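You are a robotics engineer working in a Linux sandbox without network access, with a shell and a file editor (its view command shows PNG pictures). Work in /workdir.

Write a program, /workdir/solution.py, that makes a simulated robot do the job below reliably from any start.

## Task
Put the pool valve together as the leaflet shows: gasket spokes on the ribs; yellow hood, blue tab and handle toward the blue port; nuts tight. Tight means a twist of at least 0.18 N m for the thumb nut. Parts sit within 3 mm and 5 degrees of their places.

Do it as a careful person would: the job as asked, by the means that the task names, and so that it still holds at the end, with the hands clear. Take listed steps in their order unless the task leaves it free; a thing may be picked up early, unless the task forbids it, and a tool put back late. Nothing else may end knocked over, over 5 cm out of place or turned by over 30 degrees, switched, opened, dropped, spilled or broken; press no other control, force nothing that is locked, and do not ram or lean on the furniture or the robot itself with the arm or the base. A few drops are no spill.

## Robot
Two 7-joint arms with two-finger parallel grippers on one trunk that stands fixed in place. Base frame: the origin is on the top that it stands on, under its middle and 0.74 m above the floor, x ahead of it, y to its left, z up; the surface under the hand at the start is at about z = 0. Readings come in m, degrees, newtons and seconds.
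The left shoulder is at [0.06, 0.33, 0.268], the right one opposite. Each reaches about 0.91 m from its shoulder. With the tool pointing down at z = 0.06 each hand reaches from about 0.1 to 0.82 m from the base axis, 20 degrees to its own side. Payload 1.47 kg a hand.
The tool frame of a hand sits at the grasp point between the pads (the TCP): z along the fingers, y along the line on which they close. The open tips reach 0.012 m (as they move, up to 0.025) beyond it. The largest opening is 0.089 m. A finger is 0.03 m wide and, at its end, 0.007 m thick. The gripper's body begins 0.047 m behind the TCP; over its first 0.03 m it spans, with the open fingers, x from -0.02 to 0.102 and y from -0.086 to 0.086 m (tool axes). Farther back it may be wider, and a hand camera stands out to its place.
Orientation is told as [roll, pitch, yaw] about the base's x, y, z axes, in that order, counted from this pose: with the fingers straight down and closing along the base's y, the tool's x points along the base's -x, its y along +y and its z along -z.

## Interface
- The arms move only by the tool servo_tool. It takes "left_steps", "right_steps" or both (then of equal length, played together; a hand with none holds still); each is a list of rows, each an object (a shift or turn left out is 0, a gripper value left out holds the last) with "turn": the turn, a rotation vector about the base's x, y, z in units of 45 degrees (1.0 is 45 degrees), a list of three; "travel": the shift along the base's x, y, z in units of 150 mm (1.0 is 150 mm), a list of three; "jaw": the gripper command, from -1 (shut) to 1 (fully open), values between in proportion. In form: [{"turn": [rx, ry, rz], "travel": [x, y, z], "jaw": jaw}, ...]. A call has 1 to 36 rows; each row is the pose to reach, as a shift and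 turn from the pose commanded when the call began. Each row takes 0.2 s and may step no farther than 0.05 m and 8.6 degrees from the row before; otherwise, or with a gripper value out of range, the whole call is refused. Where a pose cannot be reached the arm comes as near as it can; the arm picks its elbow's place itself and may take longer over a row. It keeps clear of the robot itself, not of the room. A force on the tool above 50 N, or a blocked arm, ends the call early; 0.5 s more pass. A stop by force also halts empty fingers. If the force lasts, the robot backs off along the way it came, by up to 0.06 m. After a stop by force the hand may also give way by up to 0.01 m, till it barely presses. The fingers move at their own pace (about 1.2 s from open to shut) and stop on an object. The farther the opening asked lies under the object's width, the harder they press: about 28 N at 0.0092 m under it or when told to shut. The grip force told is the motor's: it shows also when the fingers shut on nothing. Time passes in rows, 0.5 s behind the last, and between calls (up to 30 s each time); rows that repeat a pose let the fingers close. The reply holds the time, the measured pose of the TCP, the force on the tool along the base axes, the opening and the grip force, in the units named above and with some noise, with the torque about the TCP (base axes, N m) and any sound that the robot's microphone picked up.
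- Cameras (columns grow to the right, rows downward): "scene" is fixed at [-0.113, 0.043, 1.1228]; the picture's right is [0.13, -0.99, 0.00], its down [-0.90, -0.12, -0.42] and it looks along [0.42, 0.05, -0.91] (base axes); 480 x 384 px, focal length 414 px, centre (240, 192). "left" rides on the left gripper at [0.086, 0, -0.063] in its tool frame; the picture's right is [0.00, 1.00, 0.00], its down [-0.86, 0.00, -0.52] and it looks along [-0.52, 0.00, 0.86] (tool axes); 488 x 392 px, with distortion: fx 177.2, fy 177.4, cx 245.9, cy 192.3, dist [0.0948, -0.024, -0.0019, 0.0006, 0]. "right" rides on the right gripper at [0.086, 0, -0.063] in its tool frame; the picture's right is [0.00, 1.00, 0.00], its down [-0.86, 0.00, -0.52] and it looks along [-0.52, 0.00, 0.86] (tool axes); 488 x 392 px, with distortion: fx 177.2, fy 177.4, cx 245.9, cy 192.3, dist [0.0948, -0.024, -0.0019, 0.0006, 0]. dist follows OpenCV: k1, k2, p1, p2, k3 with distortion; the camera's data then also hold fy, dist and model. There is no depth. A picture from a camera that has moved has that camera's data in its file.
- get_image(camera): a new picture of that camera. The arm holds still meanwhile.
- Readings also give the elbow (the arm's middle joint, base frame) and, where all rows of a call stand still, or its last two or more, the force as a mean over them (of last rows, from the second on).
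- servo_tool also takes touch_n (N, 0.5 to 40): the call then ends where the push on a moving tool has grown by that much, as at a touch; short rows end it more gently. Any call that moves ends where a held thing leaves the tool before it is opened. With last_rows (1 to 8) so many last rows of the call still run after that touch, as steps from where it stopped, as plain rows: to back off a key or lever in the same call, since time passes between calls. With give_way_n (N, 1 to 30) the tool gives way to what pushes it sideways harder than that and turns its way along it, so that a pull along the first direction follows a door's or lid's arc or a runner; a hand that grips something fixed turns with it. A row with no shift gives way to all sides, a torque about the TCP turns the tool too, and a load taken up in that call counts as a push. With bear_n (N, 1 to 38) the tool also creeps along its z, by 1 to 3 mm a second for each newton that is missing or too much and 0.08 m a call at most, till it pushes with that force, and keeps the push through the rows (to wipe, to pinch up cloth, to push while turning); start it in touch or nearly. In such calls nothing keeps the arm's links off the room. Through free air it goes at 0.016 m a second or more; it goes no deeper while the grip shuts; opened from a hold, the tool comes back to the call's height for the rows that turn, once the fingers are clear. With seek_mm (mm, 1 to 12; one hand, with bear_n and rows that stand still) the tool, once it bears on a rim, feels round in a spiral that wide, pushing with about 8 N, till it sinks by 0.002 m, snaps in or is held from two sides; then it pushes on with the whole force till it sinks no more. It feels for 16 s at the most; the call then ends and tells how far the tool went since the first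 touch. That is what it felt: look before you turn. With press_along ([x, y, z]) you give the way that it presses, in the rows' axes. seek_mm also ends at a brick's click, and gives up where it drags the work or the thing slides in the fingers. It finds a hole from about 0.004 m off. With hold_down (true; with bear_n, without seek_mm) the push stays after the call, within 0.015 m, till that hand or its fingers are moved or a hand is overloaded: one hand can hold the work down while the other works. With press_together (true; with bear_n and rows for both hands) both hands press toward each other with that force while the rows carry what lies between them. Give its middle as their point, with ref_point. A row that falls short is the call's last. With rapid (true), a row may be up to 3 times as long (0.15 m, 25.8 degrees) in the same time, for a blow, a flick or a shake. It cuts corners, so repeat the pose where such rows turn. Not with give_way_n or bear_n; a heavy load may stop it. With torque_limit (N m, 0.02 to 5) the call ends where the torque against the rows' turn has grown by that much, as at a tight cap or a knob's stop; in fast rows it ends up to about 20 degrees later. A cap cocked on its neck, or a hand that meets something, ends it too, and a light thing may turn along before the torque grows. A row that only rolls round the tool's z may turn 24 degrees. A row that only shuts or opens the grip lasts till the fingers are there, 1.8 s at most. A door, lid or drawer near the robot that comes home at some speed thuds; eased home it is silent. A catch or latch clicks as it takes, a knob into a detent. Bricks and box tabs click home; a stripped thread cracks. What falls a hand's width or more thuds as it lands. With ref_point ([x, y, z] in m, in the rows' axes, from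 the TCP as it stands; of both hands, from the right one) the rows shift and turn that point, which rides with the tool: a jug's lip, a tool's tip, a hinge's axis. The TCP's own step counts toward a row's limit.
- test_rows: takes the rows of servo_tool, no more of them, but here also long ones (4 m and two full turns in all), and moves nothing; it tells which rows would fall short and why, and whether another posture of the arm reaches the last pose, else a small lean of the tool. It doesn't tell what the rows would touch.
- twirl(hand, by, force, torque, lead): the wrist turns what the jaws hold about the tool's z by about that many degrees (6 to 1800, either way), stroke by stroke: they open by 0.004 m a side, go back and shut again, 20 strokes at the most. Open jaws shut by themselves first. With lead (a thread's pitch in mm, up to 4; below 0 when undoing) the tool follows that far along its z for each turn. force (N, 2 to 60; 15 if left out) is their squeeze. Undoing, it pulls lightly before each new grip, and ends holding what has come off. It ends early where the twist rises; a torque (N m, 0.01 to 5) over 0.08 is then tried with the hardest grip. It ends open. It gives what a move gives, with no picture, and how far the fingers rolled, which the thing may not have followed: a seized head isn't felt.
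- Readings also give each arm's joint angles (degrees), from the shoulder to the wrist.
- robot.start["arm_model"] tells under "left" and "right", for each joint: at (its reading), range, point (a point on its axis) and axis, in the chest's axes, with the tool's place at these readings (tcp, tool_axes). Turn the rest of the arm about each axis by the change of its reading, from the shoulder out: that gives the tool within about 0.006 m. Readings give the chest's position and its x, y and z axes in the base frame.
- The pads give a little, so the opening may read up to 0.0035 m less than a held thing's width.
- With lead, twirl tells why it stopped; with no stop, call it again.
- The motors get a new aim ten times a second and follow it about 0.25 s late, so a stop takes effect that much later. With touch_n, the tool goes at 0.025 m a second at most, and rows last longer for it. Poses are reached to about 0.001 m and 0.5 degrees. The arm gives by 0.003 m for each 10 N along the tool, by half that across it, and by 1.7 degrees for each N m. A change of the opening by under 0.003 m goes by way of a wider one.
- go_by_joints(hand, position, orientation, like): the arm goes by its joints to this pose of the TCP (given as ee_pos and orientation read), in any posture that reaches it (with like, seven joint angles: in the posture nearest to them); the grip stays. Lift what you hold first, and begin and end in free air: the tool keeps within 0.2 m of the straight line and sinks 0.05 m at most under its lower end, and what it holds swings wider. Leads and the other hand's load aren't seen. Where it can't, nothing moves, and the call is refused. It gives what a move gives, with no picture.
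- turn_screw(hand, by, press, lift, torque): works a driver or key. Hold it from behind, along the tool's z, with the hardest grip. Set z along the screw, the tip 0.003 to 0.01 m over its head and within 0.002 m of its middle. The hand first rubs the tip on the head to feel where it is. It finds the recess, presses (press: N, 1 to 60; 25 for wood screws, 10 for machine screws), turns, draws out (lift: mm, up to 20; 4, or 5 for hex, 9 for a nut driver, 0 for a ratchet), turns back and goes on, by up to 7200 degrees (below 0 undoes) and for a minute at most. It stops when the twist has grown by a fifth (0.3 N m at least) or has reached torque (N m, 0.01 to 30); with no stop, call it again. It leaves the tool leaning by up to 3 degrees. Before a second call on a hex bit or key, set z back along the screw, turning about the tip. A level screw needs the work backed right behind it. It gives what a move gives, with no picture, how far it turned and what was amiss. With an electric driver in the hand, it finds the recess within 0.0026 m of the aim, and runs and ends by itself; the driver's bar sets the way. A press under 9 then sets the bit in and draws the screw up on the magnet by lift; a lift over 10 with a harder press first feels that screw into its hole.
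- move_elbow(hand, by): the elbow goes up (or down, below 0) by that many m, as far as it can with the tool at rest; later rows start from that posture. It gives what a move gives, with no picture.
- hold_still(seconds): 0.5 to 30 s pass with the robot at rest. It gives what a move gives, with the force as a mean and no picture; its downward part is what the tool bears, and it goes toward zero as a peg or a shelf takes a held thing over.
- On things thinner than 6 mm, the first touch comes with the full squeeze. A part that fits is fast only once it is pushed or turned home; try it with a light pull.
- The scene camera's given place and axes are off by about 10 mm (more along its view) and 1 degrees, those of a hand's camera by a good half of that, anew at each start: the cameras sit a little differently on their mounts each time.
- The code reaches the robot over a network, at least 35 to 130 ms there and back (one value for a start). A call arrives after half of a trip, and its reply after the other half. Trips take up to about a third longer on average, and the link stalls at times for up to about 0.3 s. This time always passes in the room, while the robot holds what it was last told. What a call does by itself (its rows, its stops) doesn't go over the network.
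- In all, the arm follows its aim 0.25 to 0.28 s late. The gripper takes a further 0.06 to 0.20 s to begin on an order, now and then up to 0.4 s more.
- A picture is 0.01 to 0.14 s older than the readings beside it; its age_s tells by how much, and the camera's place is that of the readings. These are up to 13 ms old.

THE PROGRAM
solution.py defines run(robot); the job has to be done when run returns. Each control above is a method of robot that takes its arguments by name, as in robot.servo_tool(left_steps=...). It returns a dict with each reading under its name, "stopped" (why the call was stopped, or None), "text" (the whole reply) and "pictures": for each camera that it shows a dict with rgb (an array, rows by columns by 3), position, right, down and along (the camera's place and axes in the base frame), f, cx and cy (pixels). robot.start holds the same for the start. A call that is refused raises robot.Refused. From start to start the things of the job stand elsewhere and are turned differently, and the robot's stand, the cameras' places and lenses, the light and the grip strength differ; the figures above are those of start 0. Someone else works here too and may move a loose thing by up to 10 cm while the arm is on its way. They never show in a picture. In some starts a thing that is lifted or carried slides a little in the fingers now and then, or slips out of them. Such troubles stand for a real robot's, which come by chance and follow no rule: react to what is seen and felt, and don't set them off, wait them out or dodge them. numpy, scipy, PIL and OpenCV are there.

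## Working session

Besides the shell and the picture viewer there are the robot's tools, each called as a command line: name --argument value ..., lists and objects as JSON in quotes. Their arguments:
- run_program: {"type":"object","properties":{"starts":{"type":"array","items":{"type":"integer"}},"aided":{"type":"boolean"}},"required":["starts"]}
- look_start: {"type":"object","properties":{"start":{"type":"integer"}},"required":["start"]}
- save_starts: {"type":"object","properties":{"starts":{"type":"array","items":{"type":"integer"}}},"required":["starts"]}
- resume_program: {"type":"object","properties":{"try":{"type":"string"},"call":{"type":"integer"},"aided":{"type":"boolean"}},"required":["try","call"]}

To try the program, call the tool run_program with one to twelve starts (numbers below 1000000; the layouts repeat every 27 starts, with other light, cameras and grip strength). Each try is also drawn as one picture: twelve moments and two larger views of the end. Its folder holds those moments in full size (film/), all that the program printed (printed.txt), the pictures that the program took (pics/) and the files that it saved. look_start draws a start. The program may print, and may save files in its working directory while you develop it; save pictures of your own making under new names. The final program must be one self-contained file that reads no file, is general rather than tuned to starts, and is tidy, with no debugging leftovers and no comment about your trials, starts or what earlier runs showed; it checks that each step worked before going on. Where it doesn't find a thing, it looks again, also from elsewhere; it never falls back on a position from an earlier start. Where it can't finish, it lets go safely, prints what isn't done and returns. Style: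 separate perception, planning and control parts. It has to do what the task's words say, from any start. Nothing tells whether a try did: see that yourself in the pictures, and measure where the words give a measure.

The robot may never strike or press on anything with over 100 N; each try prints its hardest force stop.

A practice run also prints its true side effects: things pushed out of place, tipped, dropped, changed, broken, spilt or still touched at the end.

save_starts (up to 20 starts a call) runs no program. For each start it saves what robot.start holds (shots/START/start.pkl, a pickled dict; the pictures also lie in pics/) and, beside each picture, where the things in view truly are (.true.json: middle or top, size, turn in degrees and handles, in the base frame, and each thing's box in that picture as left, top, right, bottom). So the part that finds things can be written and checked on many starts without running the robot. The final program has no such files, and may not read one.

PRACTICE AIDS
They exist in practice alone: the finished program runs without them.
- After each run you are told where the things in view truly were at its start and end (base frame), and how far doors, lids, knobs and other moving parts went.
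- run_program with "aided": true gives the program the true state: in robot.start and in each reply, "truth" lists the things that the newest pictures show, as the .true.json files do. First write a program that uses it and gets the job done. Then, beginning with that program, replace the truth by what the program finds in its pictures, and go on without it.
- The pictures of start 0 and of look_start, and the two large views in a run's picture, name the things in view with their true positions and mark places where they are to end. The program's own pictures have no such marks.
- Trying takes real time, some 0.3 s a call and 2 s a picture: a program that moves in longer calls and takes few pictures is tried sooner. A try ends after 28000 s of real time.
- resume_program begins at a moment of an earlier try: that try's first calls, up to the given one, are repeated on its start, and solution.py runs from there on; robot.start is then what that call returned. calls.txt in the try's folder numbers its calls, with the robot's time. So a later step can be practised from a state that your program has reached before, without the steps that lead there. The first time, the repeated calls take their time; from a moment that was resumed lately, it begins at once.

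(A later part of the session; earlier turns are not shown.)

```bash
cd /workdir && cat dev/devtail.py dev/x_drop.py dev/mont.py dev/ed.py && cat dev/replay.py | head -80 && cat src/c_view.py
```

```text
# ---- development only ----
import pickle, time, traceback
_CLOCK = [0.0]; _STEP = [0.0]
def _ps(a):
    if isinstance(a, Pose): return '(%.1f %.1f %.1f y%.1f t%.1f)' % (*(a.p * 1e3), a.yaw, a.tilt)
    if isinstance(a, (float, np.floating)): return '%.4g' % a
    if isinstance(a, np.ndarray): return np.array2string(a, precision=4 if np.abs(a).max(initial=0) < 1 else 2, suppress_small=True, max_line_width=300)
    return str(a)
_TRUTH = []
def note(*a):
    extra = ''
    poses = [x for x in a if isinstance(x, Pose)]
    if len(a) > 1 and isinstance(a[1], str) and a[1] in KINDS and poses:
        mid = poses[0](KINDS[a[1]].shape.middle)
        c = [t for t in _TRUTH if t['name'].split()[-1] == a[1]]
        if c:
            t = min(c, key=lambda t: np.linalg.norm(t['centre'] - mid))
            extra = '| err %s true y%.0f t%.0f' % (np.round((mid - t['centre']) * 1e3, 1), t['yaw'], t['tilt'])
    print('%6.1f' % _CLOCK[0], *[_ps(x) for x in a], extra, file=_NOTES, flush=True)
_NOTES = open('notes.txt', 'w')
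class _Recorder:
    def __init__(s, robot):
        s._r = robot; s.start = robot.start; s.Refused = robot.Refused; s._f = open('log.pkl', 'wb'); s._n = 0
        _CLOCK[0] = _STEP[0] = robot.start['clock']
        pickle.dump(('start', {}, dict(robot.start)), s._f)
    def __getattr__(s, name):
        def call(**kw):
            s._n += 1
            if _CLOCK[0] - _STEP[0] > globals().get('CAP', 330): raise SystemError('step too long')
            try: r = getattr(s._r, name)(**kw)
            except s.Refused as e:
                pickle.dump((name, kw, 'REFUSED ' + str(e)), s._f); s._f.flush(); note('REFUSED', s._n, name, e); raise
            pickle.dump((name, kw, dict(r)), s._f); s._f.flush()
            _CLOCK[0] = r.get('clock', _CLOCK[0])
            if name == 'get_image':
                note('  picture', s._n, kw['camera'])
                t = r.get('truth') or []
                _TRUTH[:] = t.get('things', []) if isinstance(t, dict) else t
            elif r.get('stopped') or 'sound' in r.get('text', ''): note('   call', s._n, name, r.get('stopped'), [l for l in r['text'].split('\n') if 'sound' in l])
            return r
        return call
_run = run
def run(robot):
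    t = time.time(); c = time.process_time()
    try: _run(_Recorder(robot))
    except Exception: print(traceback.format_exc()[-120:]); traceback.print_exc(file=_NOTES)
    note('END real', time.time() - t, 'cpu', time.process_time() - c); print('END clock %.0f real %.0f' % (_CLOCK[0], time.time() - t))
def _save_state(F, name):
    sc = F.scene
    pickle.dump(dict(things=[(t.kind.name, t.pose.p, t.pose.R, t.placed) for t in sc.things], table=dict(vars(sc.table)),
                     cams=[(a.camera.mount.p, a.camera.mount.R, a.camera.table_tint) for a in F.place.arms],
                     model=F.robot.start['arm_model']), open(name, 'wb'))
def _load_state(F, name):
    S = pickle.load(open(name, 'rb')); sc = F.scene
    for n, p, R, placed in S['things']:
        t = Thing(KINDS[n], Pose(p, R)); t.placed = placed; sc.things.append(t)
    sc.table = Table.__new__(Table); vars(sc.table).update(S['table']); vars(sc.table).setdefault('clutter_distances', sc.table.rest_distances)
    sc.fence_in()
    for a, (p, R, tint) in zip(F.place.arms, S['cams']): a.camera.mount, a.camera.table_tint = Pose(p, R), tint
_advance = Fitter.advance
def _advance_saving(F, seat):
    if globals().get('RESUME') and not getattr(F, '_resumed', False):
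        F._resumed = True
        for s in F.seats:
            near = [t for t in F.scene.all(s.kind.name) if t.placed and np.linalg.norm(t.pose.p - s.pose.p) < 0.01]
            if near: s.part = near[0]
        seat.turns = 0; return
    index = F.seats.index(seat)
    if index >= globals().get('STOP_AT', 99): raise SystemError('stop')
    if seat.turns == 1: _save_state(F, 'state_%d.pkl' % F.robot._n); note('STEP', index, seat.kind.name, 'after call', F.robot._n); F._since = _CLOCK[0]
    _STEP[0] = getattr(F, '_since', 0) or F.robot.start['clock']
    _advance(F, seat)
Fitter.advance = _advance_saving
if globals().get('SKIP_SCREW'):
    _tighten = Fitter.tighten
    def _no_tighten(F, nut, seat):
        seat.skip = F.seats.index(seat) != 5 + int(abs(F.robot.start['left_ee_pos'][0]) * 1e4 + 0.5) % 4
        return min(F.arms, key=lambda a: np.linalg.norm(a.tool.p - seat.pose.p)) if seat.skip else _tighten(F, nut, seat)
    Fitter.tighten = _no_tighten
    _inspect = Workplace.inspect
    Workplace.inspect = lambda W, arm, thing, seat: getattr(seat, 'skip', False) or _inspect(W, arm, thing, seat)
if globals().get('RESUME'):
    _init = Fitter.__init__
    def _init2(F, robot):
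        robot.start = dict(robot.start); robot.start.setdefault('arm_model', pickle.load(open(RESUME, 'rb'))['model'])
        robot._n = int(RESUME.split('_')[-1][:-4])
        _init(F, robot); _load_state(F, RESUME)
    Fitter.__init__ = _init2; Workplace.survey = lambda s: None

# ---- practice: let parts fall near the valve, to exercise the recovery ----
_travel = Workplace.travel
def _travel_dropping(W, arm, goal, alone=True):
    if not hasattr(W, '_rng'):
        W._rng = np.random.default_rng(int(abs(W.robot.start['left_ee_pos'][0]) * 1e4) + int(abs(W.robot.start['right_ee_pos'][1]) * 1e4) + SALT)
        W._todo = list(W._rng.choice(DROPS, min(len(DROPS), COUNT), replace=False)); note('FAULT plan', W._todo)
    thing = arm.held
    if thing and thing.kind.name in W._todo and W.scene.over_valve(goal.p, 0.02) and not W.scene.over_valve(thing.middle):
        W._todo.remove(thing.kind.name)
        W.park(W.other(arm)); other = W.other(arm)
        obstacles = W.obstacles(arm, thing) + [arm_cloud(other.linkage, other.joints, other.tool, other.gap)]
        way = way_between(arm.linkage, arm.tool, goal, arm.gap, arm.grip.tool.inv(thing.kind.shape.corners), obstacles)
        centre, far = W.scene.one('body').pose.p, W._rng.uniform(*RADII) + 0.5 * thing.kind.shape.radius
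        if way:
            fine = spaced(arm.tool, way, 0.03)
            k = next((i for i, t in enumerate(fine) if np.linalg.norm(((t @ arm.grip.tool.inv)(thing.kind.shape.middle) - centre)[:2]) < far), len(fine) - 1)
            arm.move(*fine[:k + 1][::-3][::-1], speed=0.24)
            note('FAULT drop', thing.kind.name, thing.pose, far)
            arm.held, thing.astray = None, True
            arm.set_fingers(arm.gap + 0.012)
            raise Setback('let go on purpose')
    _travel(W, arm, goal, alone)
Workplace.travel = _travel_dropping
import sys,cv2,numpy as np
def mont(files,out,cols,scale=1,rot=False,crop=None):
    ims=[]
    for f in files:
        im=cv2.imread(f) if isinstance(f,str) else f
        if crop: im=im[crop[1]:crop[3],crop[0]:crop[2]]
        if rot: im=im[::-1,::-1]
        im=cv2.resize(im,None,fx=scale,fy=scale,interpolation=cv2.INTER_CUBIC if scale>1 else cv2.INTER_AREA)
        if isinstance(f,str): cv2.putText(im,f.split('/')[-1][:-4],(3,14),0,0.5,(255,0,255),1)
        ims.append(im)
    h=max(i.shape[0] for i in ims); w=max(i.shape[1] for i in ims)
    ims=[cv2.copyMakeBorder(i,0,h-i.shape[0],0,w-i.shape[1],0) for i in ims]
    while len(ims)%cols: ims.append(ims[0]*0)
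    cv2.imwrite(out,np.vstack([np.hstack(ims[k:k+cols]) for k in range(0,len(ims),cols)]))
def sub(f,a,b):
    f='/workdir/'+f; s=open(f).read(); assert a in s,(f,a); open(f,'w').write(s.replace(a,b))
def cut(f,a,b,new):
    f='/workdir/'+f; s=open(f).read(); i=s.index(a); j=s.index(b,i) if b else len(s); open(f,'w').write(s[:i]+new+s[j:])
"""python3 replay.py RUN : runs the current sources against a logged run until the calls differ; `F` is the Fitter."""
from eng import *
class Out(BaseException): pass
class Fake:
    class Refused(Exception): pass
    def __init__(s,run,upto=None):
        s.L=load(run); s.start=s.L[0][2]; s.i=0; s.upto=upto or len(s.L)-1
    def __getattr__(s,name):
        def call(**kw):
            s.i+=1
            if s.i>s.upto: raise Out('end of log at %d'%s.i)
            nm,k,r=s.L[s.i]
            if nm!=name: raise Out(f'call {s.i}: {name} but logged {nm}')
            if isinstance(r,str): raise s.Refused(r)
            return r
        return call
def replay(run,upto=None):
    R=Fake(run,upto); F=Fitter(R)
    try: F.assemble()
    except Out as e: print('OUT',e)
    except Exception: import traceback; traceback.print_exc()
    return F,R
if __name__=='__main__': F,R=replay(sys.argv[1])

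# ======================================================================================
# Perception: pictures, and fitting shapes to them
# ======================================================================================

WORK_AREA = np.array([(0.0, -0.84), (0.74, 0.84)])
QUICK, THOROUGH = (2.5, 1.5, 0.8), (5, 3.5, 2.5, 2, 1.5, 1, 0.8)
FROM_AFAR = (18, 14, 12, 10, 8, 6, 5, 4, 3, 3, 2, 2, 1.2, 1.2, 0.8, 0.7)


def table_grid(box, step, height=0.0):
    xs, ys = (np.arange(low, high, step) for low, high in box.T)
    return np.stack(np.broadcast_arrays(xs[:, None], ys, height), -1)


def sample(image, pixels):
    """Bilinear samples of an image at an array of pixels."""
    flat, width = pixels.reshape(-1, 2), 1024
    padded = np.zeros(((len(flat) // width + 1) * width, 2), np.float32)
    padded[:len(flat)] = flat
    values = cv2.remap(image, padded.reshape(-1, width, 2), None, cv2.INTER_LINEAR, borderMode=cv2.BORDER_REPLICATE)
    return values.reshape(-1, *image.shape[2:])[:len(flat)].reshape(*pixels.shape[:-1], *image.shape[2:])


def ramp(values, low, high):
    return np.clip((values - low) / (high - low), 0, 1)


class Camera:
    """A hand camera: its true place on the tool, and the tint in which it shows the table."""

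    def __init__(self):
        self.mount, self.table_tint = CAMERA, None

    def learn_tint(self, views):
        tints = []
        for view in views:
            points = table_grid(WORK_AREA, 0.02).reshape(-1, 3)
            tints.append(sample(view.tints(), view.project(points[view.sees(points)])))
        tints = np.vstack(tints)
        warm = tints[:, 1] < np.percentile(tints[:, 1], 25) + 0.1
        self.table_tint = np.median(tints[warm], axis=0)

    def find_mount(self, views):
        """Places the camera to a few mm by the dark outline of the open fingers."""
        shape, eye = fingers(round(views[0].gap, 3)), CAMERA.p
        points, tangents = shape.outline(eye)
        out = unit(np.cross(tangents, points - eye))
        ahead, behind = (np.isfinite(shape.cast(eye, points + s * MM * out - eye)[0]) for s in (1, -1))
        rim = (ahead != behind) & (points[:, 2] > -0.02)
        points, out = points[rim], np.where(ahead[rim, None], -out[rim], out[rim])
        light = np.log(np.max([view.image.mean(2) for view in views], axis=0) + 10)
        best = np.zeros(3)
        for spans, steps, width in (((16, 16, 42), (2, 2, 3), 2.0), ((3, 3, 5), (0.5, 0.5, 1), 0.8)):
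            axes = [np.arange(-span, span + 0.01, step) * MM for span, step in zip(spans, steps)]
            shifts = best + np.stack(np.meshgrid(*axes), -1).reshape(-1, 3)
            smooth = cv2.GaussianBlur(light, (0, 0), width)
            outside, inside = (sample(smooth, views[0].project(
                CAMERA.inv(points + s * width * MM * out) - shifts[:, None], Pose())) for s in (1, -1))
            best = shifts[(np.clip(outside - inside, -0.5, 0.5).mean(1) - 0.3 * inside.std(1)).argmax()]
        self.mount = CAMERA @ Pose(best)


class View:
    """One picture of a hand camera, with the pose and opening of that hand."""

    def __init__(self, picture, camera, tool, gap):
        self.image = np.asarray(picture["rgb"], np.float32)
        self.focal = np.array([picture["f"], picture.get("fy", picture["f"])])
        self.centre = np.array([picture["cx"], picture["cy"]]) - 0.5
        self.lens = picture.get("dist", [0.0] * 5)
        self.size = np.array(self.image.shape[1::-1])
        self.camera, self.tool, self.gap, self.masks = camera, tool, gap, {}

    @property
    def eye(self):
        return self.tool @ self.camera.mount

    def project(self, points, eye=None):
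        """Pixels of base-frame points; those out of the lens's field land far outside."""
        eye = eye or self.eye
        local = (points - eye.p) @ eye.R
        depth = np.maximum(local[..., 2], 1e-4)
        x, y = local[..., 0] / depth, local[..., 1] / depth
        r2 = np.minimum(x * x + y * y, 3.5)
        k1, k2, p1, p2, k3 = self.lens
        radial = 1 + r2 * (k1 + r2 * (k2 + r2 * k3))
        bent = np.stack([x * radial + 2 * p1 * x * y + p2 * (r2 + 2 * x * x),
                         y * radial + 2 * p2 * x * y + p1 * (r2 + 2 * y * y)], -1)
        return np.where((r2 < 3.5)[..., None], bent * self.focal + self.centre, -1e3)

    def sees(self, points, screens=(), wary=False):
        """Which points lie in the picture and behind neither the own gripper nor a (shape, pose) screen.

        A wary look takes the screens to be a little larger than they are.
        """
        pixels, eye = self.project(points), self.eye.p
        seen = ((pixels > 2) & (pixels < self.size - 3)).all(-1)
        rays = points - eye
        gripper = fingers(round(self.gap, 3)), self.tool, (1.7 if wary else 0.7) * MM
        grown = [(shape, pose, 2 * MM + 0.04 * shape.radius if wary else -0.2 * MM) for shape, pose in screens]
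        for shape, pose, margin in [gripper] + grown:
            centre = pose(shape.middle) - eye
            along = np.clip(rays @ centre / (rays * rays).sum(1), 0, 1)
            near = seen & (np.linalg.norm(along[:, None] * rays - centre, axis=1) < shape.radius + margin)
            if near.any():
                seen[near] = shape.cast(pose.inv(eye), rays[near] @ pose.R, -margin)[0] > 0.995
        return seen

    def tints(self):
        """Per pixel the logarithms of red over green, of blue over red, and of green."""
        red, green, blue = cv2.split(np.log(cv2.GaussianBlur(self.image, (0, 0), 0.5) + 4))
        return cv2.merge([red - green, blue - red, green])

    def likeness(self, colour):
        """Per pixel, from 0 to 1, how much it looks like that colour next to the table's."""
        if colour not in self.masks:
            redness, coolness, light = cv2.split(self.tints() - self.camera.table_tint)
            hue = cv2.GaussianBlur(redness + 0.2 * coolness, (0, 0), 1.0)
            red, blue = ramp(redness, 0.35, 0.55), ramp(coolness, 0.85, 1.15)
            neutral, gold = ramp(coolness, 0.22, 0.42) * (1 - blue), ramp(coolness, -0.12, -0.3) * (1 - red)
            bright = ramp(coolness, 0.32, 0.42) * (1 - blue) * ramp(light, -0.55, -0.2)
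            glare = ramp(light - cv2.blur(light, (61, 61)), 0.22, 0.35) * ramp(light, 0.1, 0.25) * ramp(coolness, 0.4, 0.25)
            self.masks[colour] = {
                "red": red, "blue": blue, "grey": neutral, "steel": neutral, "brass": np.maximum(gold, glare), "yellow": gold,
                "chrome": np.maximum(neutral, cv2.dilate(neutral, np.ones((3, 3))) * ramp(coolness, 0.02, 0.2)),
                "shiny": neutral * ramp(light, -0.85, -0.5), "white": neutral * ramp(light, -0.6, -0.15),
                "bright": bright, "coiled": cv2.morphologyEx(bright, cv2.MORPH_CLOSE, np.ones((5, 5))),
                "black": ramp(coolness, 0.12, 0.32) * (1 - blue) * ramp(light, -0.1, -0.5),
                "beige": ramp(coolness + 2 * hue, 0.1, 0.2) * ramp(coolness, 0.46, 0.36),
                "wood": ramp(hue, 0.015, 0.035) * ramp(coolness, 0.03, 0.08) * ramp(coolness, 0.36, 0.28),
                "table": ramp(np.abs(coolness), 0.24, 0.16) * ramp(hue, 0.08, 0.05)}[colour].astype(np.float32)
        return self.masks[colour]

    def ignoring(self, colour, screens):
        """A copy of the view in which a colour counts for nothing where it shows these (shape, pose) things."""
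        view, mask = copy(self), self.likeness(colour).copy()
        for shape, pose in screens:
            pixels = self.project(pose(shape.corners))
            if (pixels > -1e3).all():
                cv2.fillConvexPoly(mask, cv2.convexHull(pixels.astype(np.int32)), 0)
        view.masks = {colour: mask}
        return view


class Trace:
    """The edges of a shape that one view should show, and the contrast found across them."""

    STEP = 0.5

    def __init__(self, shape, pose, view, screens, reach):
        self.view, eye = view, pose.inv(view.eye.p)
        points, tangents = shape.outline(eye)
        keep = np.flatnonzero(view.sees(pose(points), screens))
        keep = keep[shape.cast(eye, points[keep] - eye, 0.15 * MM)[0] > 0.99]
        pixels = view.project(pose(points[keep]))
        along = view.project(pose(points[keep] + MM * tangents[keep])) - pixels
        distinct = np.linalg.norm(along, axis=1) > 0.1
        self.points, self.pixels, along = points[keep[distinct]], pixels[distinct], unit(along[distinct])
        self.normals = along @ [[0, 1], [-1, 0]]
        steps = np.arange(-reach - 1, reach + 1.01, self.STEP)
        across = self.pixels[:, None] + steps[:, None] * self.normals[:, None]
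        profile = sum(sample(view.image, across + s * along[:, None]) for s in (-1, 0, 1)) / 3
        change = np.linalg.norm(profile[:, 2:] - profile[:, :-2], axis=2)
        self.contrast = change / np.sqrt(profile.sum((1, 2))[:, None] / (3 * len(steps)) + 30)
        self.offsets = steps[1:-1]

    def errors(self, pose, eye=None):
        """How far the shape's edges at this pose lie from where the trace was laid."""
        return ((self.view.project(pose(self.points), eye) - self.pixels) * self.normals).sum(1)

    def match(self, expected, spread):
        """Per point how far the strongest near edge lies from the expected place, and its weight."""
        left, middle, right = self.contrast[:, :-2], self.contrast[:, 1:-1], self.contrast[:, 2:]
        apart = (self.offsets[1:-1] - expected[:, None]) / spread
        merit = np.where((middle >= left) & (middle > right), np.sqrt(middle) * np.exp(-0.5 * apart ** 2), 0)
        rows, best = np.arange(len(merit)), merit.argmax(1)
        a, b, c = left[rows, best], middle[rows, best], right[rows, best]
        found = self.offsets[1:-1][best] + self.STEP * np.clip(0.5 * (c - a) / (2 * b - a - c + 1e-9), -1, 1)
        miss = found - expected
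        return miss, (merit[rows, best] > 0) * b ** 2 / (b ** 2 + 0.64) / (1 + (2 * miss / spread) ** 2)


def slopes(function, step=1e-5):
    """A function's value at six zeros, and its derivatives there."""
    value = function(np.zeros(6))
    return value, np.stack([(function(step * e) - value) / step for e in np.eye(6)], 1)


def stiffness(slack, axes=np.eye(3)):
    """How firmly a guess is held that may be off by `slack` (three mm, three degrees) in these axes."""
    turn = np.kron(np.eye(2), axes)
    return turn @ np.diag(1 / (np.multiply(slack, [MM] * 3 + [np.radians(1)] * 3)) ** 2) @ turn.T


def fit(shape, guess, views, firmness, screens=(), spreads=QUICK, cameras=()):
    """The pose near `guess` at which the shape's edges match the views, and the share of edges found.

    The mounts of the given cameras are corrected along with it.
    """
    pose, mounts, support = guess, [camera.mount for camera in cameras], 0.0
    for spread in spreads:
        traces = [Trace(shape, pose, view, screens, np.ceil(2.5 * spread)) for view in views]
        for _ in range(2):
            normal = block_diag(firmness, *[stiffness((2, 2, 3, 1, 1, 1), CAMERA.R)] * len(cameras))
            pairs = [(pose, guess)] + [(camera.mount, mount) for camera, mount in zip(cameras, mounts)]
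            pull = normal @ np.hstack([np.r_[b.p - a.p, np.radians(turn_between(a.R, b.R))] for a, b in pairs])
            weights = []
            for trace in traces:
                view = trace.view
                expected, by_pose = slopes(lambda s: trace.errors(pose.nudged(s)))
                jacobian = np.hstack([by_pose] + [
                    slopes(lambda s: trace.errors(pose, view.tool @ camera.mount.nudged(s)))[1]
                    if camera is view.camera else 0 * by_pose for camera in cameras])
                miss, weight = trace.match(expected, spread)
                weights.append(weight)
                weighted = jacobian.T * weight / (0.3 * spread) ** 2 / np.sqrt(1 + len(miss) / 10)
                normal, pull = normal + weighted @ jacobian, pull + weighted @ miss
            step = np.linalg.solve(normal, pull).reshape(-1, 6)
            pose, support = pose.nudged(step[0]), np.hstack(weights).sum() / (len(np.hstack(weights)) + 10)
            for camera, correction in zip(cameras, step[1:]):
                camera.mount = camera.mount.nudged(correction)
    return pose, support
```

```bash
cd /workdir && python3 -c "
from PIL import Image
fs=['454_left','457_left','466_left','483_left','486_left','489_left','492_left','610_left','614_left']
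ims=[Image.open(f'runs/039_start204/pics/{f}.png') for f in fs]
w,h=ims[0].size
M=Image.new('RGB',(3*w,3*h))
for i,im in enumerate(ims): M.paste(im,((i%3)*w,(i//3)*h))
M.save('/tmp/m204.png')"; wc -l runs/039_start204/calls.txt; tail -5 runs/039_start204/calls.txt; grep -n get_image runs/039_start204/calls.txt | tail -45 | tr '\n' ' '; cat runs/039_start204/pics/466_left.json
```

```text
560 runs/039_start204/calls.txt
556 1119.0 s get_image
557 1122.9 s servo_tool
558 1124.0 s hold_still
559 1124.2 s get_image
560 1133.8 s servo_tool
366:366 778.3 s get_image 369:369 783.0 s get_image 377:377 796.6 s get_image 380:380 801.6 s get_image 382:382 802.9 s get_image 394:394 822.4 s get_image 402:402 835.4 s get_image 405:405 840.0 s get_image 408:408 844.2 s get_image 417:417 858.6 s get_image 433:433 884.2 s get_image 436:436 889.3 s get_image 439:439 901.6 s get_image 442:442 906.7 s get_image 446:446 916.6 s get_image 449:449 922.3 s get_image 460:460 940.2 s get_image 469:469 958.5 s get_image 472:472 963.6 s get_image 477:477 976.3 s get_image 480:480 983.2 s get_image 484:484 991.5 s get_image 487:487 996.6 s get_image 490:490 1002.4 s get_image 493:493 1007.9 s get_image 496:496 1012.9 s get_image 499:499 1018.0 s get_image 502:502 1022.5 s get_image 505:505 1026.2 s get_image 509:509 1033.6 s get_image 512:512 1039.0 s get_image 516:516 1047.8 s get_image 519:519 1053.0 s get_image 523:523 1060.0 s get_image 526:526 1065.1 s get_image 530:530 1073.0 s get_image 533:533 1078.2 s get_image 536:536 1086.0 s get_image 539:539 1091.1 s get_image 543:543 1098.3 s get_image 546:546 1102.0 s get_image 549:549 1106.3 s get_image 552:552 1111.4 s get_image 556:556 1119.0 s get_image 559:559 1124.2 s get_image {"position": [0.3276, 0.0729, 0.2688], "right": [-0.0035, -0.9682,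 -0.2499], "down": [-0.9751, -0.0521, 0.2155], "along": [-0.2217, 0.2444, -0.9439], "f": 177.2, "cx": 245.9, "cy": 192.3, "fy": 177.4, "dist": [0.0948, -0.024, -0.0019, 0.0006, 0], "model": "radial", "age_s": 0.022}
```

View /tmp/m204.png

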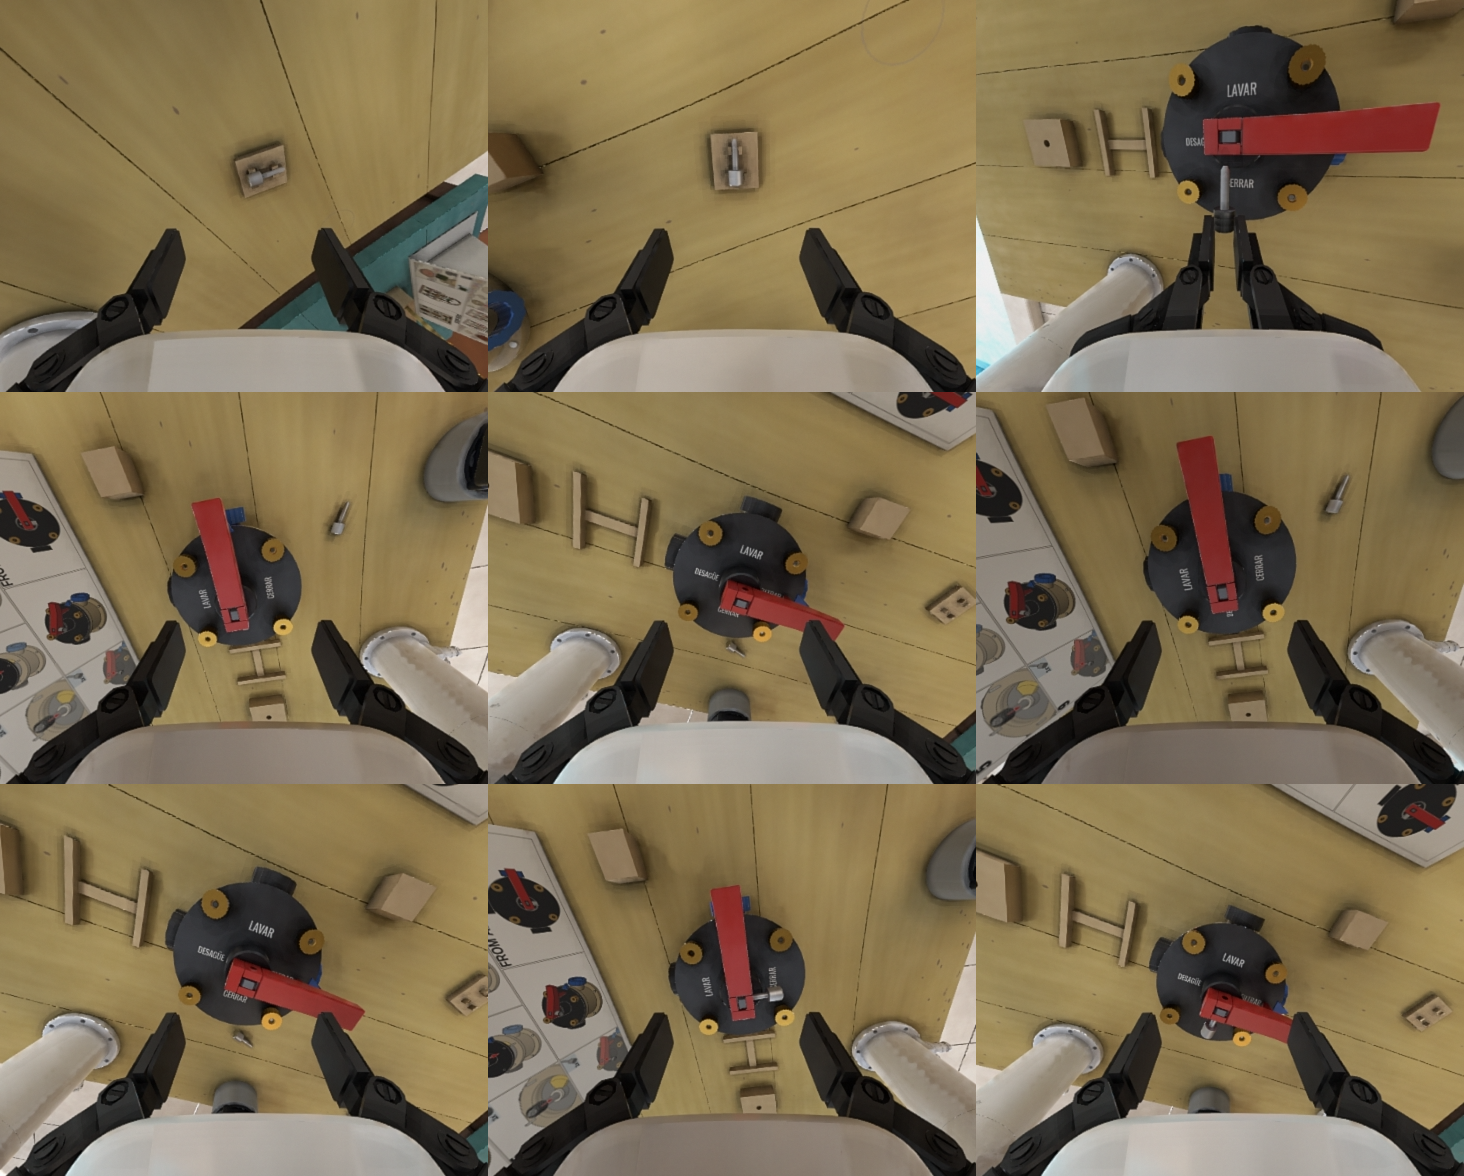

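save_starts --starts '[204]'

```text
shots/204: start.pkl, pics/000_scene.true.json, pics/000_right.true.json, pics/000_left.true.json
```

```bash
cd /workdir && cat dev/eng.py | head -40; grep -h "pushed" runs/03[4-8]*/notes.txt | head -50; ls -d runs/03[4-9]* | tr '\n' ' '; nproc
```

```text
import glob,json,sys,time,pickle
sys.path.append('/workdir/dev')
for _f in sorted(glob.glob('/workdir/src/[a-z]_*.py')): exec(compile(open(_f).read(),_f,'exec'))
from mont import mont
np.set_printoptions(suppress=True,linewidth=200,precision=2)
def tp(r,s): return Pose(r[s+'_ee_pos'],Rotation.from_euler('xyz',r[s+'_orientation'],degrees=True).as_matrix()@np.diag([-1,1,-1]))
def ps(p): return '(%.1f %.1f %.1f y%.1f t%.1f)'%(*(p.p*1e3),p.yaw,p.tilt)
def overlay(v,items,scale=5,pad=12,box=None,gamma=0.8,rot=True,screens=(),dot=14):
    T=[Trace(s,p,v,screens,2) for s,p in items]; px=np.vstack([t.pixels for t in T]+[np.zeros((0,2))])
    if box is None:
        if not len(px): return np.zeros((50,50,3),np.uint8)
        box=[*np.maximum(px.min(0)-pad,0).astype(int),*np.minimum(px.max(0)+pad,v.size).astype(int)]
    im=(255*(v.image[box[1]:box[3],box[0]:box[2],::-1]/255)**gamma).astype(np.uint8)
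    if scale>50: scale=scale/max(im.shape)
    im=cv2.resize(im,None,fx=scale,fy=scale,interpolation=cv2.INTER_CUBIC)
    for p in px:
        q=((p-box[:2]+0.5)*scale-0.5); cv2.circle(im,tuple((q*16).astype(int)),dot,(0,255,0),-1,cv2.LINE_AA,4)
    return im[::-1,::-1].copy() if rot else im
FULL=[0,0,488,392]
NAMES={'spoked gasket':'gasket','valve rotor':'rotor','thrust washer':'washer','valve spring':'spring','valve cover':'cover','thumb nut':'nut','valve handle':'handle','handle pin':'pin','leaflet':'leaflet'}
def truth(n):
    T={}
    for f in glob.glob(f'/workdir/shots/{n}/pics/*.true.json'):
        for t in json.load(open(f))['things']: T[t['name'],tuple(t['centre'])]=t
    return list(T.values())
def note(*a):
    def f(a):
        if isinstance(a,Pose): return ps(a)
        if isinstance(a,(float,np.floating)): return '%.4g'%a
        if isinstance(a,np.ndarray): return np.array2string(a,precision=4 if np.abs(a).max(initial=0)<1 else 2,suppress_small=True,max_line_width=300)
        return str(a)
    if LOUD[0]: print(*[f(x) for x in a],flush=True)
LOUD=[True]
def load(run):
    f=open(glob.glob(f'/workdir/runs/{run}*/log.pkl')[0],'rb'); L=[]
    while True:
        try: L.append(pickle.load(f))
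        except EOFError: return L
def all_truth(n):
    T={}
1025.1   pushed [0.84 1.1  0.45] [-2.7 -1.3  0.8] 0 None 
 733.4   pushed [ 0.3262  0.1212 -0.5363] [-0.2 -0.7 -0.9] 0 stopped in row 1 (right hand): the force on the tool changed by as much as was asked; the commanded pose now lies on the row's line, as far along as the tool got 
 825.5   pushed [ 1.06 -0.07  0.05] [-1.3 -0.1  0.4] 0 stopped in row 1 (left hand): the force on the tool changed by as much as was asked; the commanded pose now lies on the row's line, as far along as the tool got 
 893.6   pushed [-0.2071  0.6607 -0.853 ] [-2.1  0.   0.3] 0.0001 stopped in row 1 (left hand): the force on the tool changed by as much as was asked; the commanded pose now lies on the row's line, as far along as the tool got 
1209.8   pushed [ 1.34 -0.55 -0.45] [-3.6  0.8  2.1] 0.0003 None 
1879.4   pushed [ 1.88  0.51 -0.36] [-1.9 -0.7 -0.9] 0 stopped in row 1 (left hand): the force on the tool changed by as much as was asked; the commanded pose now lies on the row's line, as far along as the tool got 
1303.9   pushed [ 1.03  0.3  -0.16] [-3.4 -0.6  1.7] 0 None 
1624.8   pushed [ 0.9501  0.5109 -0.7543] [-1.  -1.2  0.3] 0 stopped in row 1 (right hand): the force on the tool changed by as much as was asked; the commanded pose now lies on the row's line, as far along as the tool got 
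1387.1   pushed [ 0.659   0.8441 -0.7612] [-2.  -0.3 -0.2] 0 stopped in row 1 (right hand): the force on the tool changed by as much as was asked; the commanded pose now lies on the row's line, as far along as the tool got 
1414.4   pushed [1.58 1.02 0.55] [-1.4 -0.2 -0.6] 0 stopped in row 1 (right hand): the force on the tool changed by as much as was asked; the commanded pose now lies on the row's line, as far along as the tool got 
1516.7   pushed [0.7432 0.8307 0.7433] [-1.3 -0.4  1.1] 0 stopped in row 1 (right hand): the force on the tool changed by as much as was asked; the commanded pose now lies on the row's line, as far along as the tool got 
1606.2   pushed [ 0.6948  0.2717 -0.0484] [-1.1 -0.6 -0.1] 0.0001 stopped in row 1 (right hand): the force on the tool changed by as much as was asked; the commanded pose now lies on the row's line, as far along as the tool got 
1184.7   pushed [ 1.51 -0.5   0.85] [-2.2  0.2  0.6] 0.0002 stopped in row 1 (left hand): the force on the tool changed by as much as was asked; the commanded pose now lies on the row's line, as far along as the tool got 
1394.5   pushed [0.7124 0.5158 0.0462] [-3.4 -0.5  1. ] 0.0003 None 
runs/034_start139 runs/034_start143 runs/034_start147 runs/034_start148 runs/034_start149 runs/034_start150 runs/034_start151 runs/034_start152 runs/034_start153 runs/034_start154 runs/034_start155 runs/034_start156 runs/035_start153 runs/035_start157 runs/035_start158 runs/035_start159 runs/035_start160 runs/035_start161 runs/035_start162 runs/035_start163 runs/035_start164 runs/035_start165 runs/035_start166 runs/035_start167 runs/036_start168 runs/036_start169 runs/036_start170 runs/036_start171 runs/036_start172 runs/036_start173 runs/036_start174 runs/036_start175 runs/036_start176 runs/036_start177 runs/036_start178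 runs/036_start179 runs/037_start180 runs/037_start181 runs/037_start182 runs/037_start183 runs/037_start184 runs/037_start185 runs/037_start186 runs/037_start187 runs/037_start188 runs/037_start189 runs/037_start190 runs/037_start191 runs/038_start192 runs/038_start193 runs/038_start194 runs/038_start195 runs/038_start196 runs/038_start197 runs/038_start198 runs/038_start199 runs/038_start200 runs/038_start201 runs/038_start202 runs/038_start203 runs/039_start204 runs/039_start205 runs/039_start206 runs/039_start207 runs/039_start208 runs/039_start209 runs/039_start210 runs/039_start211 runs/039_start212 runs/039_start213 runs/039_start214 runs/039_start215 2
```

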